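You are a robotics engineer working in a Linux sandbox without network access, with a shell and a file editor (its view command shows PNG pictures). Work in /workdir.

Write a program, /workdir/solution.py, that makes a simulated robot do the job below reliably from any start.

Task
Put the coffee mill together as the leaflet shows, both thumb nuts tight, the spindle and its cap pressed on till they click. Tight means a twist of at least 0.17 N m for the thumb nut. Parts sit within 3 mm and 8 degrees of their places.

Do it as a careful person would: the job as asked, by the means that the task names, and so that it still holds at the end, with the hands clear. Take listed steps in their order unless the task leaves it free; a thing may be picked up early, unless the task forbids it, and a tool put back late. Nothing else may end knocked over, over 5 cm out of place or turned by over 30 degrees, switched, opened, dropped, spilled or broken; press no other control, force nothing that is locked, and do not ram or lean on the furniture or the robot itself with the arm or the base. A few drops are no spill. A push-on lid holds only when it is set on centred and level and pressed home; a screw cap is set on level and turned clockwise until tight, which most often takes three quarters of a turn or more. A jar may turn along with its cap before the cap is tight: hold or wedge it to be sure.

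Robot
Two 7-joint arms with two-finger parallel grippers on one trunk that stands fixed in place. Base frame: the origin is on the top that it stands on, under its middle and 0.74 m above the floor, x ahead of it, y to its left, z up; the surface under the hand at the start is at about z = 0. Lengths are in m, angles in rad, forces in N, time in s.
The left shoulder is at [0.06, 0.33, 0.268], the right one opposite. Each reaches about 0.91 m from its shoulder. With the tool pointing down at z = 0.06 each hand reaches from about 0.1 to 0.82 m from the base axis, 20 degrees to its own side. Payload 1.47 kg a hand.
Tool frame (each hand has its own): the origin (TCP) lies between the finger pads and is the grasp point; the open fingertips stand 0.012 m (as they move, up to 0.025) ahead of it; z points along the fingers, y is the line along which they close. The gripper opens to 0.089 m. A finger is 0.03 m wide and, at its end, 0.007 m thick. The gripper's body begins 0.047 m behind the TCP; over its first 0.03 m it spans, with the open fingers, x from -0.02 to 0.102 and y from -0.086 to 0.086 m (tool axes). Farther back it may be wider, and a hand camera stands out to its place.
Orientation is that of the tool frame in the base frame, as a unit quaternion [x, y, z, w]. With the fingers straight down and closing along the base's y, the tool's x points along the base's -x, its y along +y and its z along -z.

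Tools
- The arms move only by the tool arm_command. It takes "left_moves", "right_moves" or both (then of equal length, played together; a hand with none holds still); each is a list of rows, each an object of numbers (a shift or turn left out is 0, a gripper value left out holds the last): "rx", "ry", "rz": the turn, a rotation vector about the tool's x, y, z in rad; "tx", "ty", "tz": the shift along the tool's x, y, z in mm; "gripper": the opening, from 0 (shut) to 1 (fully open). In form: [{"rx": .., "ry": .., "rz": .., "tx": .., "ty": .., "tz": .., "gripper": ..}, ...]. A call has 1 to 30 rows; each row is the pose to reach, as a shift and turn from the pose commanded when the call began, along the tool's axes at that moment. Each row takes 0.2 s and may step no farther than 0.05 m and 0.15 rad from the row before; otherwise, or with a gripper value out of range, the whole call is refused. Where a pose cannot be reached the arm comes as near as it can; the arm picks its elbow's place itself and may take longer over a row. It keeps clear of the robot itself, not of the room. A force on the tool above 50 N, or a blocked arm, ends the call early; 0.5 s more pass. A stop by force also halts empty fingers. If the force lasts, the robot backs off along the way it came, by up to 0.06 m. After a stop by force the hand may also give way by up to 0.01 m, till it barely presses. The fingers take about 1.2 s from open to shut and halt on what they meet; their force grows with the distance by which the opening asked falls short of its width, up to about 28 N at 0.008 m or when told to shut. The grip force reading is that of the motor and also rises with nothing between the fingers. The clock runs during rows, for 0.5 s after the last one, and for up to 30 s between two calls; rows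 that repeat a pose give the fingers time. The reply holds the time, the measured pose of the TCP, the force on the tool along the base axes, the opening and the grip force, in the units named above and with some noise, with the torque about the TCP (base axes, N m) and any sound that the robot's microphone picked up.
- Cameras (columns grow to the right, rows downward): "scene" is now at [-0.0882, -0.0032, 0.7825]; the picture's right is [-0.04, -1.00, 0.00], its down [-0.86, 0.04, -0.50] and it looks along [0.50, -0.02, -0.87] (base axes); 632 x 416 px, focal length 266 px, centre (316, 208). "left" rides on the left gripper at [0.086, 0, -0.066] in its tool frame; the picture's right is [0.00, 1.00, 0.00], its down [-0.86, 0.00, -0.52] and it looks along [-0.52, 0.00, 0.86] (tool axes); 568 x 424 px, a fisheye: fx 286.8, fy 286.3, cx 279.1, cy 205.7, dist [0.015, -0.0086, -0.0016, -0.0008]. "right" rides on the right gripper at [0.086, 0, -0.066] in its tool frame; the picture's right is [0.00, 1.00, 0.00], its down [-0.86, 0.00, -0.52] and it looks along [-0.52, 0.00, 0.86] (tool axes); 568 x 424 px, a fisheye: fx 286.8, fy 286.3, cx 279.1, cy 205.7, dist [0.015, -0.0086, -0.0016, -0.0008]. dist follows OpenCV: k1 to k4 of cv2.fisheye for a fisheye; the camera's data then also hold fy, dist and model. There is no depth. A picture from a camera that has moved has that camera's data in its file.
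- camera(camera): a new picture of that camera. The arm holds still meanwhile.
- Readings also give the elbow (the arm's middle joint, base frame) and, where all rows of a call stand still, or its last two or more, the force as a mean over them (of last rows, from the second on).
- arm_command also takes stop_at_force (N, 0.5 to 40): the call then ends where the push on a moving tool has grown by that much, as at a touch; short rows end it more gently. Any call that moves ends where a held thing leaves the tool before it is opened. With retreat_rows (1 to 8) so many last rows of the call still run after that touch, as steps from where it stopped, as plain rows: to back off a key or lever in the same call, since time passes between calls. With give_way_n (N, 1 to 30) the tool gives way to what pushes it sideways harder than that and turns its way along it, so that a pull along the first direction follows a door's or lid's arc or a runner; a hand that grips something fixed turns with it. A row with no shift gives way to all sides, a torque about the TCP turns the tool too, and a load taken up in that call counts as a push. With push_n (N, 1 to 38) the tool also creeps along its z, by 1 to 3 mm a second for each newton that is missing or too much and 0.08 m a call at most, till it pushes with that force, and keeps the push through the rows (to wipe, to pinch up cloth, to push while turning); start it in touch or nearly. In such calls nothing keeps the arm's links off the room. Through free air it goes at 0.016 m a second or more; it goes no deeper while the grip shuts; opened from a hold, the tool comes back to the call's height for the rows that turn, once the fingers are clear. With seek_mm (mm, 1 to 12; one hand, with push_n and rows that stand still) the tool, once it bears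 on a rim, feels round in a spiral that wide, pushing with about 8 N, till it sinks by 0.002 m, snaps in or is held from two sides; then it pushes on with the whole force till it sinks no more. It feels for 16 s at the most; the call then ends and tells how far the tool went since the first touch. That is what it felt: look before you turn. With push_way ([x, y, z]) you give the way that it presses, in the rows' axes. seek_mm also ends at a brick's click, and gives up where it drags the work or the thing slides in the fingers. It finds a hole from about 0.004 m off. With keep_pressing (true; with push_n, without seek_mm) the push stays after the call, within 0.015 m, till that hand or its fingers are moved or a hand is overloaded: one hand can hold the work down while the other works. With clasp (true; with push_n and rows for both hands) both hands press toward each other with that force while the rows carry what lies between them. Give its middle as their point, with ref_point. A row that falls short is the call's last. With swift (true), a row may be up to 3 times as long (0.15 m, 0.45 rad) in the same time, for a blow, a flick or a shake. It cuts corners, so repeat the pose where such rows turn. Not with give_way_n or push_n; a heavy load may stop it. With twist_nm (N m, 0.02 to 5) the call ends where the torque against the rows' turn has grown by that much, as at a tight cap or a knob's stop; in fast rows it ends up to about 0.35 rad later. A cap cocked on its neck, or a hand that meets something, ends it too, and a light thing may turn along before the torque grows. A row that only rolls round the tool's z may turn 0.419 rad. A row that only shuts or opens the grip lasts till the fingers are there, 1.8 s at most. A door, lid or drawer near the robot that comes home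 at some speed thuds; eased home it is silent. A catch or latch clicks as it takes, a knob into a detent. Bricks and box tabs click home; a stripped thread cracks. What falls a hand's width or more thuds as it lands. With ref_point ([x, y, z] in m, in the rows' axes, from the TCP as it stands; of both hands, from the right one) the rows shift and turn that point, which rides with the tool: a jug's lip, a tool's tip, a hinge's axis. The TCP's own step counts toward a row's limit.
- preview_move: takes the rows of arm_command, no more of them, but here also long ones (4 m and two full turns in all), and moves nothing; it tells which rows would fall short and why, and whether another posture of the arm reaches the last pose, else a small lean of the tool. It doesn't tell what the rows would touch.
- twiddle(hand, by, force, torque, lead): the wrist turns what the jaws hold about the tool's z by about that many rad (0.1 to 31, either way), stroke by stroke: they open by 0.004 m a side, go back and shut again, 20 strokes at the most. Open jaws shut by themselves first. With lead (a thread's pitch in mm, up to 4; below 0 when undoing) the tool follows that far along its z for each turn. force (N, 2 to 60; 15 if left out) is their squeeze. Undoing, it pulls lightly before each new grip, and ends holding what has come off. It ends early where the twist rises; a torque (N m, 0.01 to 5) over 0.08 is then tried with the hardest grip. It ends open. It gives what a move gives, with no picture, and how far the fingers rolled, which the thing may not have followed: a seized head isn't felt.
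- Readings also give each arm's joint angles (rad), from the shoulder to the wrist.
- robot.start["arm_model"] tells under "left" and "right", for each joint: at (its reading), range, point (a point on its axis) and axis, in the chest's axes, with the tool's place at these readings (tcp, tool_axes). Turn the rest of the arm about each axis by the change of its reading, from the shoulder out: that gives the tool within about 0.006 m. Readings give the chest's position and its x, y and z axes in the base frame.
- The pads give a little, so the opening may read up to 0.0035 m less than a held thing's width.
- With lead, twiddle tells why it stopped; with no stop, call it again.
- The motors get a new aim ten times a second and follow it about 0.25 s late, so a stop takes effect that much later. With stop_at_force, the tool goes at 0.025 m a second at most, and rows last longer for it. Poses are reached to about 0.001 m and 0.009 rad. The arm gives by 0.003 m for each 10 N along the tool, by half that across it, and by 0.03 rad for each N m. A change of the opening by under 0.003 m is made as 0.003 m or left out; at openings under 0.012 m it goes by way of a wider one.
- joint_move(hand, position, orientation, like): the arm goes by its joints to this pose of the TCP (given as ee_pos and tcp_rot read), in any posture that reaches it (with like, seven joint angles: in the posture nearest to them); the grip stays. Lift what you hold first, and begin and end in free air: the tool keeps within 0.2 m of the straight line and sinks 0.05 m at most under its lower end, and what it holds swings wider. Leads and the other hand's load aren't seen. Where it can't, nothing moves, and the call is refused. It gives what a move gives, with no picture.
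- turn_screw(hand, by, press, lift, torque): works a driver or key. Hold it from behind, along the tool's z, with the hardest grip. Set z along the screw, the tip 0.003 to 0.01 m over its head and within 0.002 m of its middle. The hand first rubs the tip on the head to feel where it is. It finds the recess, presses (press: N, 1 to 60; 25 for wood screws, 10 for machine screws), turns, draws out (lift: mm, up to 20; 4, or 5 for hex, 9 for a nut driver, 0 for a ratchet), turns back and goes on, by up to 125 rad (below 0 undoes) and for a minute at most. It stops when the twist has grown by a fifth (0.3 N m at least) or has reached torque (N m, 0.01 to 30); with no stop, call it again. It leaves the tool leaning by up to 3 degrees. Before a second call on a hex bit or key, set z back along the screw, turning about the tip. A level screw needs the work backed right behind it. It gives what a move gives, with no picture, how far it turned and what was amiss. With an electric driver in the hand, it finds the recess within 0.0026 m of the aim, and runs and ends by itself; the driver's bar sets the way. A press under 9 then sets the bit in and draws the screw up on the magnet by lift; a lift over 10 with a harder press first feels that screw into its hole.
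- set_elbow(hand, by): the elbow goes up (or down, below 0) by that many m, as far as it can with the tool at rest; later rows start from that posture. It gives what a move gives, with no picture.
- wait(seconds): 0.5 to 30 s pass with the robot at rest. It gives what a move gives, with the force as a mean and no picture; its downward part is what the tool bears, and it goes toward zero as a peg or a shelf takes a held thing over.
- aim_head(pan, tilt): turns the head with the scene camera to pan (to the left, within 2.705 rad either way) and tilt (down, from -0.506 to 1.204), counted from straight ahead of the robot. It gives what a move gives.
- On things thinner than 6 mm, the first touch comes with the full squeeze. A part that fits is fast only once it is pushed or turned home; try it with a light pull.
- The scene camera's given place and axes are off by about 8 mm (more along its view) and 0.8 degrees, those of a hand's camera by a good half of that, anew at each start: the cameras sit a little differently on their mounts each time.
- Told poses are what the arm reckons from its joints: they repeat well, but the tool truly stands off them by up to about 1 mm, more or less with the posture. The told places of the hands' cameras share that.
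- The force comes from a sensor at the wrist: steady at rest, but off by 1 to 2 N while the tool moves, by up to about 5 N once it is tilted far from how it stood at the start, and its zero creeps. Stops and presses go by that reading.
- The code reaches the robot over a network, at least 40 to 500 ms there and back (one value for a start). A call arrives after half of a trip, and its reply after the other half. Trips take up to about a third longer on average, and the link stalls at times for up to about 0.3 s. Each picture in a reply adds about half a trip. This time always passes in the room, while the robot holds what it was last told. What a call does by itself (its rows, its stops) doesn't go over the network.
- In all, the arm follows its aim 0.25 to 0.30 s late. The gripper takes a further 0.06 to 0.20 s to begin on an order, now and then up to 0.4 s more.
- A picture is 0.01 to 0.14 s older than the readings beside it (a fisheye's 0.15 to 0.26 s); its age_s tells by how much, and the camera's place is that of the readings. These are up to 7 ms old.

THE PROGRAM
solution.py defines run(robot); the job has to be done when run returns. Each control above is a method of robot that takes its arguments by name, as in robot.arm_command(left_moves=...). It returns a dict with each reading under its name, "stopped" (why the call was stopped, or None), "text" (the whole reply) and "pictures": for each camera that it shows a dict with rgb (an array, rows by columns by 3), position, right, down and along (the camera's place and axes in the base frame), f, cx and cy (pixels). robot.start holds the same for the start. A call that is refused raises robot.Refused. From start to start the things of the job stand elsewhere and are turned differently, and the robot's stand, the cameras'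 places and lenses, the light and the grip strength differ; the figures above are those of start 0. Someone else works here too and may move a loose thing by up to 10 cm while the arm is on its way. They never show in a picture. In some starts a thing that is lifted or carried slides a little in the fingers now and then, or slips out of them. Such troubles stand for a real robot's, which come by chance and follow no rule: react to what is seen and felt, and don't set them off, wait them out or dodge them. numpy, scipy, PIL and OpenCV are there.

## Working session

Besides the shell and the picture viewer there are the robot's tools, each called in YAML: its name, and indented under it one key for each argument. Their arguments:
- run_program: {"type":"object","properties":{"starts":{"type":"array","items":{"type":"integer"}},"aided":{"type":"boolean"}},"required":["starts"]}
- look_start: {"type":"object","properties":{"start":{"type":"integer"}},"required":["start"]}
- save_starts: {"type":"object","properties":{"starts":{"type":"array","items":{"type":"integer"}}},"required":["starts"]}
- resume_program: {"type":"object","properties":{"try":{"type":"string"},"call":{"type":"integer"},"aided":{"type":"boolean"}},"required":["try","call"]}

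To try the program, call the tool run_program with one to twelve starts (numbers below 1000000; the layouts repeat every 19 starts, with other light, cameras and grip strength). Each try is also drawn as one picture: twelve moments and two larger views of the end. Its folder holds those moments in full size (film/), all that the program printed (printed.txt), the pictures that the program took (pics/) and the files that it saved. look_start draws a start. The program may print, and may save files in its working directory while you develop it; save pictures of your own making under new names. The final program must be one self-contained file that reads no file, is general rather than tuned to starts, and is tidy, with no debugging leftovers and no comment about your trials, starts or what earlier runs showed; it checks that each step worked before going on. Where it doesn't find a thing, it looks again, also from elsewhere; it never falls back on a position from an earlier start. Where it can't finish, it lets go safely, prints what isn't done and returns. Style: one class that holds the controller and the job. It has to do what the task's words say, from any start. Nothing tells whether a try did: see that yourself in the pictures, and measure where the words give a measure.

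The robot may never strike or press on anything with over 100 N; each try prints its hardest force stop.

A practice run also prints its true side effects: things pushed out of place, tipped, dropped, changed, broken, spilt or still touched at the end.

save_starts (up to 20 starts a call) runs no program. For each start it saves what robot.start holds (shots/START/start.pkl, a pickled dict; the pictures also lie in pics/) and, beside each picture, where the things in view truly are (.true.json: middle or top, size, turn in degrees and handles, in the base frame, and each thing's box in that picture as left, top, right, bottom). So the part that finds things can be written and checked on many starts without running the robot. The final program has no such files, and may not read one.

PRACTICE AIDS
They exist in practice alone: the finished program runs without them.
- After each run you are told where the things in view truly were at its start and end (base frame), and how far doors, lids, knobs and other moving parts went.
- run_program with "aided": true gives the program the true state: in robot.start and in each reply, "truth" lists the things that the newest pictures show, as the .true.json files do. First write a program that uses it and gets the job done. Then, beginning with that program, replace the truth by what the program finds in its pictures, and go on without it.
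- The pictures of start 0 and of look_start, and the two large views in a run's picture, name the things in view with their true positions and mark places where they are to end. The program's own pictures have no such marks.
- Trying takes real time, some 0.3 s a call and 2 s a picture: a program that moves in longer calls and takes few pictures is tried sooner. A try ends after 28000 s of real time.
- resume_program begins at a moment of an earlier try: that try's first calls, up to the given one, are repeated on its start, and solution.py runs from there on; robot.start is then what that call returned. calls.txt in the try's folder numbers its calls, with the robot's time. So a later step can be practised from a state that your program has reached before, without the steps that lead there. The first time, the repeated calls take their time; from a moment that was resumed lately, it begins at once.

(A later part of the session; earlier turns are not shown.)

```bash
cd /workdir; cat src/a_head.py src/b_shapes.py src/c_parts.py
```

```text
import itertools
from functools import lru_cache
from types import SimpleNamespace as Record

import cv2
import numpy as np
from scipy import ndimage, optimize
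from scipy.spatial.transform import Rotation

EX, EY, EZ = np.eye(3)
DEG = np.pi / 180


# ---------------------------------------------------------------- rigid motions

def pose(at=(0, 0, 0), axes=None):
    T = np.eye(4)
    T[:3, 3] = at
    if axes is not None:
        T[:3, :3] = axes
    return T


def turn(vector):
    return Rotation.from_rotvec(np.asarray(vector, float)).as_matrix()


def turn_of(R):
    return Rotation.from_matrix(R[:3, :3]).as_rotvec()


def spin(vector):
    return pose(axes=turn(vector))


def shifted(T, by):
    return pose(by) @ T


def nudged(T, step):
    """T shifted by step[:3] and turned by step[3:], both along its own axes."""
    return T @ pose(step[:3], turn(step[3:]))


def inverse(T):
    return pose(-T[:3, :3].T @ T[:3, 3], T[:3, :3].T)


def step_between(A, B):
    D = inverse(A) @ B
    return np.r_[D[:3, 3], turn_of(D)]


def apply(T, points):
    return np.asarray(points, float) @ T[:3, :3].T + T[:3, 3]


def length(v):
    return np.sqrt(np.sum(np.square(v), -1))


def unit(v):
    v = np.asarray(v, float)
    return v / (length(v)[..., None] + 1e-12)


def level_way(heading):
    return np.array([np.cos(heading), np.sin(heading), 0.0])


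def heading_of(v):
    return np.arctan2(v[1], v[0])


def angle_between(a, b):
    return np.arccos(np.clip(unit(a) @ unit(b), -1, 1))


def swing(a, b):
    """The least turn that takes direction a to direction b."""
    axis = np.cross(a, b)
    if length(axis) < 1e-9:
        axis = np.cross(a, EX if abs(unit(a)[0]) < 0.9 else EY)
    return turn(unit(axis) * angle_between(a, b))


def upright(T, height=0.0):
    """The level pose at this height that is most like T."""
    return pose((T[0, 3], T[1, 3], height), turn(EZ * heading_of(T[:3, 0])))


def tool_axes(heading, lean=0.0):
    """Fingers down, the camera's side toward heading; lean tips the wrist toward that side."""
    x = level_way(heading)
    return np.c_[x, np.cross(-EZ, x), -EZ] @ turn(-lean * EY)


# ---------------------------------------------------------------- shapes

def block(x, y, z, stuff):
    low, high = np.array([x, y, z], float).T
    return Record(round=False, frame=pose((low + high) / 2), half=(high - low) / 2, stuff=stuff,
                  holes=[])


def tube(z, radius, stuff, bore=0.0, frame=np.eye(4)):
    """A cylinder or, with two radii, a cone along the frame's z."""
    radii = np.broadcast_to(np.array(radius, float), 2)
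    return Record(round=True, frame=frame @ pose((0, 0, np.mean(z))), radii=radii, stuff=stuff,
                  half=np.array([radii.max(), radii.max(), (z[1] - z[0]) / 2]),
                  holes=[(0.0, bore)] if bore else [])


def drilled(solid, *holes):
    solid.holes = list(holes)
    return solid


def depth_in(solid, points):
    """Roughly the distance of points from a solid's surface, above zero inside."""
    x, y, z = np.moveaxis((points - solid.frame[:3, 3]) @ solid.frame[:3, :3], -1, 0)
    depth = solid.half[2] - np.abs(z)
    if solid.round:
        share = np.clip(z / (2 * solid.half[2]) + 0.5, 0, 1)
        radius = solid.radii[0] + share * (solid.radii[1] - solid.radii[0])
        depth = np.minimum(depth, radius - np.sqrt(x * x + y * y))
    else:
        depth = np.minimum(depth, np.minimum(solid.half[0] - np.abs(x), solid.half[1] - np.abs(y)))
    for at, bore in solid.holes:
        depth = np.minimum(depth, np.sqrt((x - at) ** 2 + y * y) - bore)
    return depth


def depth_in_any(solids, points):
    return np.max([depth_in(s, points) for s in solids], axis=0)


def placed(solids, T):
    return [Record(**{**vars(s), "frame": T @ s.frame}) for s in solids]


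def hidden(solids, points, eye):
    """Which points the solids hide from the eye."""
    ways = unit(eye - points)
    out = np.zeros(len(points), bool)
    for s in solids:
        start = (points - s.frame[:3, 3]) @ s.frame[:3, :3]
        rate = ways @ s.frame[:3, :3] + 1e-9
        a, b = (-s.half - start) / rate, (s.half - start) / rate
        enter = np.maximum(np.minimum(a, b).max(1), 0.6)
        leave = np.minimum(np.maximum(a, b).min(1), length(eye - points))
        k = np.flatnonzero((leave > enter) & ~out)
        if len(k):
            along = enter[k, None] + (leave - enter)[k, None] * np.linspace(0.02, 0.98, 16)
            probes = points[k, None] + along[..., None] * ways[k, None]
            out[k] = (depth_in(s, probes) > 0.12).any(1)
    return out


def creases(solid, gap):
    """Points along a solid's edges, with their tangents."""
    rims = [(at, bore, side) for at, bore in solid.holes for side in (-1, 1)]
    if solid.round:
        rims += [(0, solid.radii[0], -1), (0, solid.radii[1], 1)]
    for at, radius, side in rims:
        a = np.linspace(0, 2 * np.pi, max(16, int(2 * np.pi * radius / gap)), endpoint=False)
        yield (np.c_[at + radius * np.cos(a), radius * np.sin(a), 0 * a + side * solid.half[2]],
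               np.c_[-np.sin(a), np.cos(a), 0 * a])
    if not solid.round:
        for axis, u, v in itertools.product(range(3), (-1, 1), (-1, 1)):
            n = max(1, int(2 * solid.half[axis] / gap))
            points = np.roll(np.c_[(np.arange(n) + 0.5) * 2 / n - 1, [u] * n, [v] * n], axis, 1)
            yield points * solid.half, np.tile(np.eye(3)[axis], (n, 1))


def flanks(solid, eye, gap):
    """Points along the two lines where a round solid's side turns away from the eye."""
    x, y, z = apply(inverse(solid.frame), eye)
    slope = (solid.radii[1] - solid.radii[0]) / (2 * solid.half[2])
    cosine = (solid.radii.mean() + slope * z) / (np.hypot(x, y) + 1e-9)
    n = int(2 * solid.half[2] / gap + 0.5)
    if abs(cosine) < 0.98 and n:
        h = ((np.arange(n) + 0.5) * 2 / n - 1) * solid.half[2]
        for side in (-1, 1):
            out = level_way(np.arctan2(y, x) + side * np.arccos(cosine))
            yield (np.outer(solid.radii.mean() + slope * h, out) + np.outer(h, EZ),
                   np.tile(unit(slope * out + EZ), (n, 1)))


def gathered(solids, curves):
    found = [(apply(s.frame, p), t @ s.frame[:3, :3].T) for s in solids for p, t in curves(s)]
    if not found:
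        return np.zeros((0, 3)), np.zeros((0, 3))
    return np.concatenate([p for p, _ in found]), np.concatenate([t for _, t in found])


def shape(*solids, gap=1.5):
    """A rigid thing made of solids, with the edges where its surface truly bends."""
    points, tangents = gathered(solids, lambda s: creases(s, gap))
    u = unit(np.cross(tangents, [0.31, 0.53, 0.79]))
    v = np.cross(tangents, u)
    a = np.linspace(0, 2 * np.pi, 24, endpoint=False)[:, None, None]
    filled = (depth_in_any(solids, points + 0.25 * (np.cos(a) * u + np.sin(a) * v)) > 0).mean(0)
    keep = (filled < 0.43) | ((filled > 0.62) & (filled < 0.9))
    return Record(solids=solids, gap=gap, points=points[keep], tangents=tangents[keep],
                  round=all(s.round for s in solids),
                  middle=(points.min(0) + points.max(0)) / 2, hull=points)


def outline(thing, eye):
    """The edges of a thing that an eye, given in the thing's frame, can see."""
    side, along = gathered([s for s in thing.solids if s.round], lambda s: flanks(s, eye, thing.gap))
    points, tangents = np.r_[thing.points, side], np.r_[thing.tangents, along]
    seen = ~hidden(thing.solids, points, eye)
    return points[seen], tangents[seen]


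# ---------------------------------------------------------------- the mill and what lies around it

POST = 44.0
BOARD = block((-125, 125), (-110, 110), (0, 8), "blue")
KNOB = pose((0, 0, 17.5)) @ spin(-EY * np.pi / 2)

# The case's x runs from post to post and its drawer opens toward -y. Each part's z points up as it
# is to sit, from its underside.
SHAPES = {
    "case": shape(
        block((-64.5, 64.5), (-64.5, 64.5), (0, 10), "green"),
        block((-52.6, -30), (-52, 52), (10, 52), "green"),
        block((30, 52.6), (-52, 52), (10, 52), "green"),
        block((-30, 30), (40, 52), (10, 52), "green"),
        block((-55.8, 55.8), (-55.8, 55.8), (52, 60), "green"),
        tube((60, 71), 31, "dark", bore=25),
        tube((60, 71), 8.8, "dark", bore=4.4),
        *[tube((60, 143), 2.7, "steel", frame=pose((x, 0, 0))) for x in (-POST, POST)], gap=3),
    "drawer": shape(
        block((-16, 70), (-28, 28), (0, 3.5), "wood"),
        block((-16, 70), (-28, -24.7), (3.5, 36.5), "wood"),
        block((-16, 70), (24.7, 28), (3.5, 36.5), "wood"),
        block((66.7, 70), (-24.7, 24.7), (3.5, 36.5), "wood"),
        block((-16, -12.7), (-24.7, 24.7), (3.5, 36.5), "wood"),
        block((-21, -16), (-29, 29), (0, 38), "brown"),
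        tube((21, 29.5), 3.4, "brass", frame=KNOB), tube((29.5, 38), 7.3, "brass", frame=KNOB), gap=3),
    "spindle": shape(tube((0, 110), 3.6, "steel"), gap=2),
    "cone": shape(tube((0, 14.7), (15, 9.3), "dark", bore=4.6), tube((14.7, 23.8), 9.2, "dark", bore=4.6)),
    "ring": shape(tube((0, 23.8), 23.8, "steel", bore=18.7), gap=2),
    "spring": shape(tube((0, 22), 6.9, "steel", bore=4.9)),
    "washer": shape(tube((0, 3.6), 11.8, "brass", bore=4.8)),
    "hopper": shape(tube((0, 14), 30.1, "copper", bore=24.6), tube((14, 50), 30.1, "copper", bore=28.3), gap=2.5),
    "bridge": shape(drilled(block((-56.3, 56.3), (-12, 12), (0, 6.8), "green"),
                            (-POST, 3.7), (0, 4.6), (POST, 3.7)), gap=2),
    "nut": shape(tube((0, 4), 6.5, "brass", bore=3.4), tube((4, 14), 12.1, "brass", bore=3.4)),
    "collar": shape(tube((0, 17.6), 14.9, "dark", bore=4.6)),
    "crank": shape(tube((0, 11.8), 9.9, "steel", bore=4.4), block((8, 82.6), (-5, 5), (3, 5.5), "steel"),
                   tube((5.5, 25), 2.7, "steel", frame=pose((76, 0, 0))), gap=2),
    "cap": shape(tube((0, 10.6), 8.55, "brass"), tube((10.6, 13.2), 6.5, "brass"),
                 tube((13.2, 16.8), (8.55, 5.5), "brass")),
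    "grip": shape(tube((0, 12), (9.5, 8.4), "brown", bore=3.3), tube((12, 23.3), (8.4, 12.25), "brown"),
                  tube((23.3, 30.2), 12.25, "brown"), tube((30.2, 35), (12.25, 7), "brown")),
    "burr board": shape(
        BOARD, tube((8, 33.5), 13, "blue", bore=4.6, frame=pose((80, 80, 0))),
        tube((8, 18), 3.5, "blue", frame=pose((-5, 5, 0))), tube((8, 19.5), 3.5, "blue", frame=pose((-5, -70, 0))),
        tube((8, 16), 7, "blue", frame=pose((-5, -70, 0))), gap=4),
    "crank board": shape(
        BOARD, *[block((x - 2.7, x + 2.7), (y - 15, y + 15), (8, 16), "blue")
                 for x, y in ((-67, 80), (-23, 80), (-84, -70), (-22, -70))],
        tube((8, 20), 2.4, "blue", frame=pose((85, -69, 0))), gap=4),
    "table": shape(block((-403, 403), (-603, 603), (-1, 0), "wood"), gap=20),
    "leaflet": shape(*placed([block((0, 1), (-210, 210), (0, 302), "paper")], spin(EY * 29.3 * DEG)), gap=10),
}

# The leaflet's steps in order: where each part is to sit on the case, and the height of its underside
# when it first meets what it goes over or into.
STEPS = {name: Record(kind=name.split()[-1], pose=pose(at, turn(EZ * angle * DEG)), entry=entry)
         for name, at, angle, entry in (
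             ("drawer", (0, -36, 10), 90, 10), ("spindle", (0, 0, 60), 0, 71), ("cone", (0, 0, 71), 0, 170),
             ("ring", (0, 0, 60), 0, 170), ("spring", (0, 0, 95), 0, 170), ("washer", (0, 0, 117), 0, 170),
             ("hopper", (0, 0, 71), 0, 170), ("bridge", (0, 0, 121), 0, 170),
             ("first nut", (-POST, 0, 128), 0, 143), ("second nut", (POST, 0, 128), 0, 143),
             ("collar", (0, 0, 128), 0, 170), ("crank", (0, 0, 146), 0, 170), ("cap", (0, 0, 158), 0, 170),
             ("grip", (76, 0, 151.5), 0, 171))}

# Where each part is held: its width between the fingers, and the heights that have this width.
WAISTS = {"drawer": (56, 8, 36), "spindle": (8, 52, 100), "cone": (18.4, 18, 23.8), "ring": (47.6, 0, 23.8),
          "spring": (14, 0, 22), "washer": (23.6, 0, 3.6), "hopper": (60.2, 0, 50), "bridge": (24, 0, 6.8),
          "nut": (24.2, 4, 14), "collar": (29.8, 0, 17.6), "crank": (19.8, 0, 11.8), "cap": (17.1, 0, 13),
          "grip": (24.5, 22, 31)}
```

```bash
cd /workdir; cat src/d_vision.py src/e_arm.py src/f_space.py src/f_zgrips.py
```

```text
# ---------------------------------------------------------------- pictures

def make_view(picture, hand):
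    """A picture with its lens, its told place and its field of edge directions."""
    rgb = picture["rgb"].astype(np.float32)
    smooth = cv2.GaussianBlur(rgb, (0, 0), 0.7)
    tone = np.log(smooth + 14)
    gx = cv2.Scharr(tone, -1, 1, 0) / 32
    gy = cv2.Scharr(tone, -1, 0, 1) / 32
    xx, yy, xy = (gx * gx).mean(2), (gy * gy).mean(2), (gx * gy).mean(2)
    floor = 0.022 ** 2 + 2 * np.median(xx + yy)
    axes = Rotation.from_matrix(np.c_[picture["right"], picture["down"], picture["along"]])
    return Record(hand=hand, rgb=smooth, floor=floor,
                  fields={0: np.dstack([xx - yy, 2 * xy]) / (xx + yy + floor)[..., None]},
                  told=pose(1000 * np.asarray(picture["position"]), axes.as_matrix()),
                  focal=np.array([picture["f"], picture.get("fy", picture["f"])]),
                  centre=np.array([picture["cx"], picture["cy"]]), dist=picture.get("dist"),
                  blinds=[])


def recamera(view, error):
    return Record(**{**vars(view), "camera": view.camera @ error})


def project(view, points):
    c = (points - view.camera[:3, 3]) @ view.camera[:3, :3]
    radius = np.hypot(c[..., 0], c[..., 1]) + 1e-9
    angle = np.arctan2(radius, c[..., 2])
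    if view.dist is None:
        spread = np.tan(np.minimum(angle, 1.4))
    else:
        spread = angle * np.polyval([*view.dist[::-1], 1], np.minimum(angle, 1.4) ** 2)
    return c[..., :2] * (spread / radius)[..., None] * view.focal + view.centre


def in_picture(view, pixels, margin=4):
    size = np.array(view.rgb.shape[1::-1])
    inside = np.all((pixels > margin) & (pixels < size - 1 - margin), -1)
    return inside if view.dist is None else inside & (length(pixels - view.centre) < 290)


def sample(image, pixels):
    """The image's values at pixels, given as rows of rows."""
    return cv2.remap(image, pixels.astype(np.float32), None, cv2.INTER_LINEAR,
                     borderMode=cv2.BORDER_REPLICATE)


def traces(view, thing, T, others=()):
    """The thing's edges in a view: points, pixels, normals, and how the pixels move with the points."""
    eye = view.camera[:3, 3]
    points, tangents = outline(thing, apply(inverse(T), eye))
    points, tangents = apply(T, points), tangents @ T[:3, :3].T
    pixels = project(view, points)
    keep = in_picture(view, pixels) & ~hidden([*view.blinds, *others], points, eye)
    keep &= length(np.cross(tangents, unit(points - eye))) > 0.25
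    points, tangents, pixels = points[keep], tangents[keep], pixels[keep]
    rates = (project(view, points[:, None] + 0.05 * np.eye(3)) - pixels[:, None]) / 0.05
    along = np.einsum("nk,nkd->nd", tangents, rates)
    normals = unit(along[:, ::-1] * [1, -1])
    return Record(points=points, pixels=pixels, normals=normals, rates=rates,
                  across=np.einsum("nkd,nd->nk", rates, normals))


def grid(reach, step):
    """Level shifts that cover a square or, with two reaches, an oblong."""
    x, y = (np.arange(-int(r / step), int(r / step) + 1) * step for r in np.broadcast_to(reach, 2))
    return np.stack(np.meshgrid(x, y, [0.0]), -1).reshape(-1, 3)


def agreement(view, thing, T, shifts, blur=0.0):
    """How well the thing's edges lie along those in the view, for each shift of its pose."""
    trace = traces(view, thing, T)
    if len(trace.points) < 8:
        return np.zeros(len(shifts))
    if blur not in view.fields:
        view.fields[blur] = cv2.GaussianBlur(view.fields[0], (0, 0), blur)
    x, y = trace.normals.T
    found = sample(view.fields[blur], project(view, trace.points + shifts[:, None]))
    return (found[..., 0] @ (x * x - y * y) + found[..., 1] @ (2 * x * y)) / len(x)


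def best_match(views, thing, poses, shifts, blur):
    """The shifted pose, of all those given, that agrees best with the views."""
    scores = np.array([sum(agreement(v, thing, T, shifts, blur) for v in views) for T in poses]) / len(views)
    i, k = np.unravel_index(np.argmax(scores), scores.shape)
    return Record(pose=shifted(poses[i], shifts[k]), score=scores[i, k])


def edge_peaks(view, trace, reach):
    """For each traced point, the offsets along its normal at which edges lie, and their strengths."""
    steps = np.arange(-reach - 1.5, reach + 1.6, 0.5)
    normals = trace.normals[:, None]
    lines = trace.pixels[:, None] + steps[:, None] * normals
    sideways = normals[..., ::-1] * [1, -1]
    colour = sum(sample(view.rgb, lines + k * sideways) for k in (-1.2, 0, 1.2)) / 3
    change = colour[:, 2:] - colour[:, :-2]
    size = length(change)
    before, here, after = size[:, :-2], size[:, 1:-1], size[:, 2:]
    offsets = steps[2:-2] + np.clip(0.25 * (after - before) / (2 * here - before - after + 1e-6), -0.3, 0.3)
    contrast = np.mean((change / (colour[:, 1:-1] + 14))[:, 1:-1] ** 2, -1)
    strength = contrast / (contrast + view.floor) * ((here >= before) & (here > after))
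    best = np.argsort(-strength, 1)[:, :5]
    return np.take_along_axis(offsets, best, 1), np.take_along_axis(strength, best, 1) ** 2


def sliding(by, turning=1e-4):
    """The slack of a thing that can only slide and turn on a level top."""
    return [by, by, 0.01, 1e-4, 1e-4, turning]


def fit(views, thing, T, slack, reach=(6, 3, 2), others=(), prior=None, lens=None):
    """Moves a thing till its edges lie on those in the views.

    slack is how far it may stray from prior (or T): three lengths and three angles along its
    own axes. With lens, a like set of six, the common error of the views' cameras is found too.
    """
    prior = T if prior is None else prior
    stiffness = 1 / np.square(np.r_[slack, [1e-6] * 6 if lens is None else lens])
    error, support, count = np.eye(4), 0.0, 0
    for span in reach:
        rows, offsets, strengths = [], [], []
        for view in views:
            view = recamera(view, error)
            trace = traces(view, thing, T, others)
            if len(trace.points):
                pulls = [(trace.across @ F[:3, :3], apply(inverse(F), trace.points)) for F in (T, view.camera)]
                own, eye = (np.c_[a, np.cross(p, a)] for a, p in pulls)
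                rows.append(np.c_[own, -eye])
                peaks = edge_peaks(view, trace, span)
                offsets.append(peaks[0])
                strengths.append(peaks[1])
        if not rows:
            return Record(pose=T, support=0.0, count=0, error=error, spread=np.array(slack, float))
        J, offsets, strengths = map(np.concatenate, (rows, offsets, strengths))
        strayed = np.r_[step_between(prior, T), step_between(np.eye(4), error)]
        step = np.zeros(12)
        for width in np.geomspace(0.6 * span, max(0.2 * span, 0.55), 8):
            misses = offsets - (J @ step)[:, None]
            odds = strengths * np.exp(-0.5 * (misses / width) ** 2)
            weights = odds / (odds.sum(1, keepdims=True) + 0.15)
            trust = weights.sum(1) / (3 * width) ** 2
            H = (J.T * trust) @ J + np.diag(stiffness)
            pull = J.T @ (weights * misses).sum(1) / (3 * width) ** 2
            step += np.linalg.solve(H, pull - stiffness * (strayed + step))
        T, error = nudged(T, step[:6]), nudged(error, step[6:])
        support, count = float(odds.max(1).mean()), len(J)
    return Record(pose=T, support=support, count=count, error=error,
                  spread=np.sqrt(np.diag(np.linalg.inv(H)))[:6])


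# ---------------------------------------------------------------- the robot's own body

HANDS = ("left", "right")
SIDE = {"left": 1, "right": -1}
UPPER_ARM, FOREARM, WRIST = np.array([[52.5, 0, 293], [-77.5, 0, 342.5], [-76, 0, 247]])
JOINT_LOW = np.array([-3.05, -2.02, -3.05, -0.05, -3.05, -1.65, -3.05])
JOINT_HIGH = np.array([3.05, 2.05, 3.05, 3.15, 3.05, 3.10, 3.05])
FLANGE = turn(EZ * np.pi)
MOUNT = pose((86.4, 0, -65.9), turn(-0.5428 * EY) @ turn(EZ * np.pi / 2))
LENS_SLACK = np.array([4, 4, 4, 0.012, 0.012, 0.012])
WIDEST = 88.7


def shoulder(hand):
    return np.array([60.0, 330.0 * SIDE[hand], 268.0])


def joint_signs(hand):
    return np.array([-SIDE[hand], 1, -SIDE[hand], 1, -SIDE[hand], 1, -SIDE[hand]])


def turns(axis, angles):
    return Rotation.from_rotvec(np.outer(angles, axis)).as_matrix()


def arm_frames(hand, joints):
    """For rows of joint angles: the tool's poses, and balls (middle, radius) that fill the arm."""
    q = np.atleast_2d(joints) * joint_signs(hand)
    upper = turns(EZ, q[:, 0]) @ turns(EY, q[:, 1]) @ turns(EZ, q[:, 2])
    fore = upper @ turns(EY, q[:, 3])
    last = fore @ turns(EZ, q[:, 4]) @ turns(EY, q[:, 5])
    start = shoulder(hand)
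    elbow = start + upper @ UPPER_ARM
    wrist = elbow + fore @ FOREARM
    tools = np.tile(np.eye(4), (len(q), 1, 1))
    tools[:, :3, :3] = last @ turns(EZ, q[:, 6]) @ FLANGE
    tools[:, :3, 3] = wrist + last @ WRIST
    balls = [(start + upper @ [0, 0, 220], 70), (elbow, 75), (elbow + fore @ [-70, 0, 70], 65),
             (elbow + fore @ [-77, 0, 160], 55), (elbow + fore @ [-77, 0, 250], 55), (wrist, 55),
             (wrist + last @ [-76, 0, -20], 50), (wrist + last @ [-76, 0, 50], 48)]
    return tools, np.stack([b for b, _ in balls], 1), np.array([r for _, r in balls])


def postures(hand, T):
    """All joint angles that put the tool at T, for the last joint in small steps."""
    q7 = np.tile(np.arange(-2.9, 2.91, 0.05), 2)
    branch = np.repeat([1, -1], len(q7) // 2)
    last = T[:3, :3] @ FLANGE.T @ turns(EZ, -q7)
    to_wrist = T[:3, 3] - last @ WRIST - shoulder(hand)
    a, b = length(UPPER_ARM), length(FOREARM)
    bend = (length(to_wrist) ** 2 - a * a - b * b) / (2 * a * b)
    q4 = np.arccos(np.clip(bend, -1, 1)) + angle_between(UPPER_ARM, FOREARM)
    elbow = turns(EY, q4)
    u1 = unit(UPPER_ARM + elbow @ FOREARM)
    u3 = np.cross(u1, EY)
    way, pin = unit(to_wrist), last[:, :, 1]
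    shared = (way * pin).sum(1)
    e1 = pin - shared[:, None] * way
    swivel = -shared * (elbow[:, :, 2] * u1).sum(1) / ((elbow[:, :, 2] * u3).sum(1) * length(e1) + 1e-12)
    psi = branch * np.arccos(np.clip(swivel, -1, 1))
    n = np.cos(psi)[:, None] * unit(e1) + np.sin(psi)[:, None] * np.cross(way, unit(e1))
    upper = np.stack([way, np.cross(n, way), n], 2) @ np.stack([u1, 0 * u1 + EY, u3], 1)
    rest = (upper @ elbow).transpose(0, 2, 1) @ last
    q = np.c_[np.arctan2(upper[:, 1, 2], upper[:, 0, 2]), np.arccos(np.clip(upper[:, 2, 2], -1, 1)),
              np.arctan2(upper[:, 2, 1], -upper[:, 2, 0]), q4, np.arctan2(-rest[:, 0, 1], rest[:, 1, 1]),
              np.arctan2(-rest[:, 2, 0], rest[:, 2, 2]), q7]
    q = q[(np.abs(bend) < 0.97) & (np.abs(swivel) < 1)]
    other = q * [1, -1, 1, 1, 1, 1, 1] - np.pi * np.sign(q) * [1, 0, 1, 0, 0, 0, 0]
    q = np.r_[q, other] * joint_signs(hand)
    return q[np.all((q > JOINT_LOW + 0.1) & (q < JOINT_HIGH - 0.1), 1)]


def tip_reach(opening):
    """How far the fingertips stand ahead of the TCP."""
    return np.sqrt(55 ** 2 - (opening / 2 - 9) ** 2) - 29.9


@lru_cache(None)
def gripper(opening):
    """The hand's solids in the tool frame, at an opening in whole millimetres."""
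    tip, y = tip_reach(opening), opening / 2
    solids = [block((-21, 29), (-54, 54), (-80, -47), "hand"),
              block((-38, 38), (-52, 52), (-165, -80), "hand"),
              block((-60, -30), (-20, 20), (-126, -79), "hand"),
              block((72, 112), (-17, 17), (-104, -62), "hand"),
              block((30, 80), (-7, 7), (-130, -88), "hand")]
    knuckle = 56 + 0.36 * opening
    for s in (-1, 1):
        solids += [block((-15, 15), sorted((s * y, s * (y + 7))), (tip - 11, tip), "finger"),
                   block((-15, 15), sorted((s * y, s * (y + 13.5))), (tip - 39, tip - 10), "finger"),
                   block((-16, 16), sorted((s * (y + 4), s * (y + 20))), (tip - 66, tip - 39), "finger"),
                   block((-8, 8), sorted((s * (y + 18), s * (y + 36))), (tip - 75, tip - 48), "finger"),
                   block((-8, 8), sorted((s * (y + 30), s * (knuckle + 2))), (tip - 95, tip - 59), "finger")]
    return solids


# ---------------------------------------------------------------- keeping clear

def skin(solids, gap):
    """Points on solids, near enough to each other to show where they meet others."""
    def curves(s):
        yield from creases(s, gap)
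        if s.round:
            a = np.linspace(0, 2 * np.pi, max(6, int(2 * np.pi * s.half[0] / gap)), endpoint=False)
            for z in np.arange(gap - s.half[2], s.half[2], gap):
                ring = np.c_[np.cos(a), np.sin(a), 0 * a] * np.interp(z, [-s.half[2], s.half[2]], s.radii)
                yield ring + z * EZ, ring
        else:
            corners = np.array(list(itertools.product((-1, 1), repeat=3))) * s.half
            yield corners, corners
    return gathered(solids, curves)[0]


def body(solids, gap=5.0):
    points = skin(solids, gap)
    return Record(solids=list(solids), points=points, low=points.min(0), high=points.max(0))


def moved(thing, T):
    points = apply(T, thing.points)
    return Record(solids=placed(thing.solids, T), points=points, low=points.min(0), high=points.max(0))


@lru_cache(None)
def part_body(kind):
    return body(SHAPES[kind].solids)


@lru_cache(None)
def hand_body(opening):
    return body(gripper(opening), 9.0)


def clearance(thing, poses, obstacles, enough=25.0):
    """The least gap, up to enough, between a body at any of the poses and the obstacles."""
    points = np.concatenate([apply(T, thing.points) for T in poses])
    low, high = points.min(0) - enough, points.max(0) + enough
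    gap, near = enough, []
    for o in obstacles:
        if np.all(o.low < high) and np.all(o.high > low):
            close = points[np.all((points > o.low - enough) & (points < o.high + enough), 1)]
            if len(close):
                gap = min(gap, -depth_in_any(o.solids, close).max())
            near.append(o.points[np.all((o.points > low) & (o.points < high), 1)])
    if near and gap > 0:
        near = np.concatenate(near)
        near = np.concatenate([apply(inverse(T), near) for T in poses])
        near = near[np.all((near > thing.low - enough) & (near < thing.high + enough), 1)]
        if len(near):
            gap = min(gap, -depth_in_any(thing.solids, near).max())
    return gap


def between(A, B, share):
    return nudged(A, share * step_between(A, B))


def line(A, B, gap=12.0):
    """Poses along the straight way from A to B."""
    step = step_between(A, B)
    count = int(max(length(step[:3]), 100 * length(step[3:])) / gap) + 2
    return [nudged(A, share * step) for share in np.linspace(0, 1, count)]


def column(hand):
    solids = [tube((0, 15), 66, "robot"), tube((15, 170), 54, "robot"), tube((170, 345), 66, "robot"),
              block((-115, -40), (-32, 32), (10, 100), "robot")]
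    return body(placed(solids, pose(shoulder(hand) * [1, 1, 0])), 25)


def slabs(*spans):
    return [body([block(*span, "room")], 2000) for span in spans]


FRAME = [*map(column, HANDS),
         body([tube((0, 85), 51, "robot"), block((-110, 70), (-27, 27), (80, 111), "robot"),
               block((-70, 12), (-20, 20), (110, 800), "robot")], 12)]
FLOOR = slabs(((-900, 1500), (-1500, 1500), (-300, 0)))

# What stands around the table, counted from its middle: the far wall, the left wall with its
# window and sill, and the things on the counter to the right.
SURROUNDINGS = slabs(((400, 1500), (-1500, 1500), (0, 1500)), ((-50, 500), (600, 1500), (0, 1500)),
                     ((-1200, 500), (600, 1500), (0, 240)), ((-1200, 500), (690, 1500), (0, 1500)),
                     ((-1200, 10), (548, 700), (160, 245)), ((-1200, 500), (-1500, -690), (0, 320)))
# ---------------------------------------------------------------- ways to hold a part

LEANS = (0, 9, 14, -14, 19, 25, -25, 35, -35, 45, -45)


@lru_cache(None)
def grips(kind):
    """Tool poses in a part's frame that close across its waist, the best ones first."""
    width, low, high = WAISTS[kind]
    tip, span = tip_reach(width), high - low
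    waist = np.outer(np.linspace(low, high, 49), EZ)
    heights = [low - 3, low - 1.5, *(high - d for d in (48, 36, 27, 20, 15, 12, 9, 7, 5.5) if d < span), low]
    found = []
    sides = (0, np.pi) if len(turnings(kind)) == 1 else (0,)
    for side, lean, height, aside in itertools.product(sides, LEANS, heights, (0, 10)):
        G = pose(height * EZ, tool_axes(side, lean * DEG)) @ pose((aside * np.sign(lean), 0, -tip))
        x, _, z = apply(inverse(G), waist).T
        overlap = span * np.mean((np.abs(x) < 14) & (z < tip + 0.01) & (z > tip - 36))
        if (overlap >= min(5.0, 0.9 * span) and (lean or not aside) and (span < 12 or height >= low)
                and clearance(hand_body(round(width + 2)), [G], [part_body(kind)], 1) > 0.2):
            cost = 0.25 * bool(lean) + abs(lean) / 25 + 0.015 * aside + 5 / min(overlap + max(0, low - height), 30)
            found.append(Record(pose=G, side=side, lean=lean, aside=aside, height=height, cost=cost))
    return sorted(found, key=lambda g: g.cost)


def turnings(kind):
    """The turns about a part's own z that leave it as it is."""
    return np.arange(0, 360, 15 if SHAPES[kind].round else 180 if kind == "bridge" else 360) * DEG
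```

```bash
cd /workdir; cat src/g_motion.py src/h_find.py
```

```text
class Trouble(Exception):
    """A step did not go as it should."""


class MillAssembler:
    """Drives the robot and puts the coffee mill together."""

    def __init__(self, robot):
        self.robot = robot
        self.now = robot.start
        self.mount = dict.fromkeys(HANDS, MOUNT)
        self.chance = np.random.default_rng(0)
        self.room = FLOOR
        self.fixtures = []
        self.unseen = slabs(((-100, 900), (-900, 900), (0, 150)))
        self.case = None
        self.loose = []
        self.built = {}
        self.held = dict.fromkeys(HANDS)

    # ------------------------------------------------------------ readings and plain moves

    def call(self, control, **arguments):
        reply = getattr(self.robot, control)(**arguments)
        if "left_ee_pos" in reply:
            self.now = reply
        return reply

    def tool(self, hand):
        return pose(1000 * np.array(self.now[hand + "_ee_pos"]),
                    Rotation.from_quat(self.now[hand + "_tcp_rot"]).as_matrix())

    def joints(self, hand):
        return np.array(self.now[hand + "_joint angles"])

    def opening(self, hand):
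        return 1000 * self.now[hand + "_opening"]

    def force(self, hand):
        return np.array(self.now[hand + "_ft_force"])

    def play(self, hand, steps, **options):
        rows = [dict(zip(("tx", "ty", "tz", "rx", "ry", "rz"), map(float, s))) for s in steps]
        return self.call("arm_command", **{hand + "_moves": rows}, **options)

    def glide(self, hand, goal, pace=35.0, **options):
        """Moves straight to goal by pace millimetres a row; tells whether nothing stopped it."""
        while True:
            step = step_between(self.tool(hand), goal)
            count = int(np.ceil(max(length(step[:3]) / pace, length(step[3:]) / 0.12, 1)))
            reply = self.play(hand, [step * k / count for k in range(1, min(count, 30) + 1)], **options)
            nearer = length(step_between(self.tool(hand), goal)) < length(step) - 1
            if reply["stopped"] or count <= 30 or not nearer:
                return not reply["stopped"]

    def follow(self, hand, poses, **options):
        return self.play(hand, [step_between(self.tool(hand), T) for T in poses], **options)

    def is_at(self, hand, goal, within=3.0):
        step = step_between(self.tool(hand), goal)
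        return length(step[:3]) < within and length(step[3:]) < 0.03

    def set_fingers(self, hand, opening):
        share = float(np.clip(opening / WIDEST, 0, 1))
        return self.call("arm_command", **{hand + "_moves": [{"gripper": share}]})

    # ------------------------------------------------------------ ways through the room

    def mill(self, without=()):
        """The case and the parts on it, as obstacles."""
        if self.case is None:
            return []
        return [moved(part_body("case"), self.case)] + [
            moved(part_body(part.kind), self.case @ part.pose)
            for name, part in self.built.items() if name not in without]

    def obstacles(self, hand, without=()):
        other = HANDS[1 - HANDS.index(hand)]
        _, balls, radii = arm_frames(other, self.joints(other))
        arm = body([tube((-r, r), r, "robot", frame=pose(at)) for at, r in zip(balls[0], radii)], 60)
        return [*self.room, *self.unseen, *self.fixtures, *FRAME, *self.mill(), arm,
                moved(hand_body(round(self.opening(other))), self.tool(other)),
                *[moved(part_body(p.kind), p.pose) for p in self.loose if not any(p is w for w in without)]]

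    def arm_is_clear(self, hand, joints, obstacles):
        """Which rows of joint angles keep the arm off the obstacles and off its own foot."""
        _, balls, radii = arm_frames(hand, joints)
        own = FRAME[HANDS.index(hand)]
        clear = np.all(depth_in_any(own.solids, balls[:, 4:]) < -radii[4:], 1)
        low, high = balls.min((0, 1)) - 90, balls.max((0, 1)) + 90
        for o in obstacles:
            if o is not own and np.all(o.low < high) and np.all(o.high > low):
                clear &= np.all(depth_in_any(o.solids, balls) < -radii - 8, 1)
        return clear

    def posture(self, hand, poses, obstacles):
        """The best joint angles at the first pose from which the arm can go on through the others.

        Gives them with their awkwardness, or None.
        """
        later = cost = None
        for T in poses[::-1]:
            q = postures(hand, T)
            q = q[self.arm_is_clear(hand, q, obstacles)] if len(q) else q
            if not len(q):
                return None
            tight = np.maximum(0, 0.45 - np.minimum(q - JOINT_LOW, JOINT_HIGH - q))
            own = 0.5 * q[:, 2] ** 2 + 0.25 * q[:, 4] ** 2 + 12 * (tight ** 2).sum(1) + 1.5 * (q[:, 5] < 0)
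            own = own / len(poses)
            if later is not None:
                change = length(q[:, None] - later)
                own += np.min(np.where(change < 1.3, 0.3 * change ** 2 + cost, np.inf), 1)
            later, cost = q, own
        best = np.argmin(cost + 0.02 * length(later - self.joints(hand)))
        return Record(joints=later[best], cost=cost[best]) if np.isfinite(cost[best]) else None

    def gap_along(self, hand, poses, obstacles, enough=25.0):
        """The least clearance of the hand and what it holds at these poses."""
        gap = clearance(hand_body(round(self.opening(hand))), poses, obstacles, enough)
        part = self.held[hand]
        if part:
            gap = min(gap, clearance(part_body(part.kind), [T @ part.hold for T in poses], obstacles, enough))
        return gap

    def swing_is_clear(self, hand, start, end, obstacles, gap=15):
        way = np.linspace(start, end, int(np.abs(end - start).max() / 0.08) + 3)
        return (self.arm_is_clear(hand, way[1:], obstacles).all()
                and self.gap_along(hand, arm_frames(hand, way)[0], obstacles, gap) >= gap)

    def swing_to(self, hand, goal, joints):
        try:
            reply = self.call("joint_move", hand=hand, position=(goal[:3, 3] / 1000).tolist(),
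                              orientation=Rotation.from_matrix(goal[:3, :3]).as_quat().tolist(),
                              like=joints.tolist())
        except self.robot.Refused:
            return False
        if reply["stopped"]:
            raise Trouble("the arm met something on its way")
        return True

    def route(self, hand, start, end, obstacles, tries):
        """Joint angles to swing through from start to end: straight, or by a waypoint drawn by chance."""
        if self.swing_is_clear(hand, start, end, obstacles):
            return [end]
        for spread in np.linspace(0.3, 1.5, tries):
            middle = start + self.chance.uniform(0.15, 0.85) * (end - start)
            T = arm_frames(hand, middle)[0][0]
            by = spread * self.chance.normal(size=4)
            via = postures(hand, pose(T[:3, 3] + [80 * by[0] + 30, 70 * by[1], 60 * abs(by[2])],
                                      turn(0.7 * by[3] * EZ) @ T[:3, :3]))
            via = via[self.arm_is_clear(hand, via, obstacles)] if len(via) else via
            if len(via):
                via = via[np.argmin(length(via - middle))]
                if (self.swing_is_clear(hand, via, end, obstacles)
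                        and self.swing_is_clear(hand, start, via, obstacles)):
                    return [via, end]
        return None

    def travel(self, hand, goal, then=()):
        """Takes the hand over everything to goal, in a posture that also suits the poses after it."""
        self.park(HANDS[1 - HANDS.index(hand)])
        if not (self.cross(hand, goal, then) or self.cross(hand, self.rest_pose(hand), ())
                and self.cross(hand, goal, then)):
            raise Trouble("no way for the arm")

    def cross(self, hand, goal, then):
        """Rises no more than it must, swings across and comes down."""
        obstacles = self.obstacles(hand)
        for tries, height in itertools.product((0, 14), (0, 100, 140, 180, 220, 260, 300, 350)):
            here, joints = self.tool(hand), self.joints(hand)
            start, end = (shifted(T, EZ * max(0, height - T[2, 3])) for T in (here, goal))
            if min(self.gap_along(hand, [T], obstacles, 16) for T in (start, end)) < 16:
                continue
            plan = self.posture(hand, [*line(end, goal, 80)[:-1], goal, *then], obstacles)
            risen = np.r_[postures(hand, start), [joints + 1]] if height > here[2, 3] else joints[None]
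            risen = risen[np.argmin(length(risen - joints))]
            stops = plan and self.route(hand, risen, plan.joints, obstacles, tries)
            if not stops:
                continue
            if height > here[2, 3]:
                self.glide(hand, start)
                if not self.swing_is_clear(hand, self.joints(hand), stops[0], obstacles, 8):
                    continue
            if (all(self.swing_to(hand, arm_frames(hand, via)[0][0], via) for via in stops[:-1])
                    and self.swing_to(hand, end, plan.joints)):
                if end[2, 3] > goal[2, 3] and not self.glide(hand, goal):
                    raise Trouble("the hand met something on its way down")
                return self.is_at(hand, goal, 6)
        return False

    @staticmethod
    def rest_pose(hand):
        return pose((310, 325 * SIDE[hand], 300), tool_axes(-SIDE[hand] * np.pi / 2))

    def park(self, hand):
        rest = self.rest_pose(hand)
        if not (self.is_at(hand, rest, 10) or self.cross(hand, rest, ())):
            raise Trouble("no way for the arm to its rest")

    def draw_in(self, hand):
        """Brings the hand straight toward its shoulder, away from whatever it stands near."""
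        T = self.tool(hand)
        out = (T[:3, 3] - shoulder(hand)) * [1, 1, 0]
        T[:3, 3] = shoulder(hand) * [1, 1, 0] + 250 * unit(out) + max(T[2, 3], 300) * EZ
        self.glide(hand, T)

    # ------------------------------------------------------------ taking pictures

    def look(self, hand):
        self.call("wait", seconds=0.5)
        view = make_view(self.call("camera", camera=hand)["pictures"][hand], hand)
        view.tool = self.tool(hand)
        view.camera = view.tool @ self.mount[hand]
        view.blinds = placed(gripper(round(self.opening(hand))), view.tool)
        del view.blinds[1:5]
        return view

    def vantage(self, hand, target, distance, heading, slant, apart=(), subject=()):
        """A tool pose from which the camera sees target, as near as may be to the wished direction.

        heading is the side of the target on which the camera stands and slant its angle from
        straight above; apart lists directions that have been looked from already.
        """
        obstacles = self.obstacles(hand)
        screens = [s for o in self.obstacles(hand, subject) for s in o.solids
                   if s.stuff != "room" and depth_in(s, target) < -12]
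        options = []
        for turned, tipped, far in itertools.product(np.arange(-180, 180, 20) * DEG,
                                                     np.array([0, -15, 15, -30]) * DEG, (1, 1.2, 1.5, 2)):
            way = np.sin(slant + tipped) * level_way(heading + turned) + np.cos(slant + tipped) * EZ
            alike = sum(max(0, 0.7 - angle_between(way, other)) for other in apart)
            cost = 0.5 * abs(turned) + 2 * abs(tipped) + 3 * (far - 1) + 8 * alike
            options.append((cost, way * distance * far, tool_axes(heading + turned, slant + tipped - 31 * DEG)))
        best = None
        for cost, offset, axes in sorted(options, key=lambda o: o[0]):
            if best and cost > best[0]:
                break
            T = pose(target + offset - axes @ MOUNT[:3, 3], axes)
            if self.gap_along(hand, [T, shifted(T, 40 * EZ), shifted(T, 90 * EZ)], obstacles, 17) < 17:
                continue
            plan = self.posture(hand, [T], obstacles)
            if plan and not hidden(screens, target[None], target + offset)[0]:
                if best is None or cost + plan.cost < best[0]:
                    best = cost + plan.cost, T
        if best is None:
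            raise Trouble("no place to look from")
        return best[1]

    def look_at(self, hand, target, distance, heading, slant=31 * DEG, earlier=(), subject=()):
        target = np.asarray(target, float)
        apart = [view.camera[:3, 3] - target for view in earlier]
        self.travel(hand, self.vantage(hand, target, distance, heading, slant, apart, subject))
        return self.look(hand)

    # ------------------------------------------------------------ the room and the case

    def overview(self):
        """A picture of the whole table from the head, with both hands out of the way."""
        for hand in HANDS:
            self.park(hand)
        self.call("aim_head", pan=0.0, tilt=1.08)
        self.call("wait", seconds=0.5)
        view = make_view(self.call("camera", camera="scene")["pictures"]["scene"], "scene")
        view.camera = view.told
        return view

    def find_room(self, view):
        """Places the walls, which stand along the table's far and left edges, and the leaflet."""
        found = {}
        for kind, ahead, turns_by in (("table", 300, (-2, 0, 2)), ("leaflet", 480, range(-9, 10, 3))):
            poses = [pose((ahead, 0, 0), turn(EZ * a * DEG)) for a in turns_by]
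            rough = best_match([view], SHAPES[kind], poses, grid((160, 260), 7), 1.5)
            found[kind] = fit([view], SHAPES[kind], rough.pose, sliding(10, 0.05), (4, 2)).pose
        self.table, self.leaflet = found["table"], found["leaflet"]
        self.room = FLOOR + [moved(slab, pose(self.table[:3, 3])) for slab in SURROUNDINGS]
        sheet = block((-3, 60), (-214, 214), (-30, 306), "paper")
        prop = block((60, 195), (-214, 214), (0, 110), "paper")
        self.fixtures.append(moved(body([*placed([sheet], spin(EY * 29.3 * DEG)), prop], 12), self.leaflet))

    def spot_case(self, view):
        """The case's rough pose, from the green patch whose edges suit it best."""
        shifts = grid((330, 480), 5) + [350, 0, 0]
        colour = np.log(sample(view.rgb, project(view, (shifts + 45 * EZ).reshape(193, -1, 3))) + 14)
        green = (colour[..., 1] - np.maximum(colour[..., 0], colour[..., 2] - 0.03) > 0.02).astype(np.float32)
        green = cv2.blur(green, (23, 23)).ravel()
        green[apply(inverse(self.leaflet), shifts)[:, 0] > -40] *= 0.5
        at = shifts[np.argmax(green)]
        poses = [pose(at, turn(EZ * a * DEG)) for a in range(0, 180, 5)]
        return best_match([view], SHAPES["case"], poses, grid(30, 3), 0).pose

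    def case_in(self, view, near, reach):
        """The case's pose in one hand's view, near a pose or its quarter turn."""
        poses = [near @ spin(EZ * (a + b) * DEG) for a in (0, 90) for b in range(-9, 10, 3)]
        rough = best_match([view], SHAPES["case"], poses, grid(reach, 3), 1.5).pose
        return fit([view], SHAPES["case"], rough, [6, 6, 6, 0.02, 0.02, 0.05], (4, 3, 2))

    def calibrate(self, hand, views):
        """Finds how the hand's camera truly sits, from views of the case from several sides."""
        corners = SHAPES["case"].points[::25]
        seen = [(view, self.case_in(view, self.case, 24)) for view in views]
        marks = []
        for view, found in seen:
            T = found.pose if found.pose[:3, 0] @ self.case[:3, 0] > 0 else found.pose @ spin(EZ * np.pi)
            marks.append(project(view, apply(T, corners)))

        def unpack(x):
            return nudged(self.case, np.r_[x[:2], 0, 0, 0, x[2]]), nudged(np.eye(4), x[3:])

        def misses(x):
            T, error = unpack(x)
            pixels = [project(recamera(view, error), apply(T, corners)) for view in views]
            return np.r_[np.ravel(np.array(pixels) - marks) / 3, x[3:] / LENS_SLACK]

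        T, error = unpack(optimize.least_squares(misses, np.zeros(9), loss="soft_l1").x)
        found = fit([recamera(view, error) for view in views], SHAPES["case"], T, sliding(3, 0.02), (3, 2, 2),
                    lens=LENS_SLACK)
        self.mount[hand] = self.mount[hand] @ error @ found.error
        self.case = found.pose
        for view in views:
            view.camera = view.tool @ self.mount[hand]
        return found.support

    def study_case(self, hand):
        """Looks at the case from five sides and sets the hand's camera right by it."""
        middle = self.case[:3, 3] + 60 * EZ
        views = [self.look_at(hand, middle, 260, heading_of(middle - shoulder(hand)), 20 * DEG)]
        self.case = upright(self.case_in(views[0], self.case, 30).pose)
        for side, slant, distance, aside in ((90, 55, 220, 0), (10, 25, 190, 60), (-90, 55, 220, 0),
                                             (190, 35, 280, -110)):
            side = heading_of(self.case[:3, 0]) + side * DEG
            target = middle + aside * level_way(side + np.pi / 2) - 0.4 * abs(aside) * level_way(side)
            views.append(self.look_at(hand, target, distance, side, slant * DEG))
        if self.calibrate(hand, views) < 0.25:
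            raise Trouble("the case was not seen well")
        return views
```

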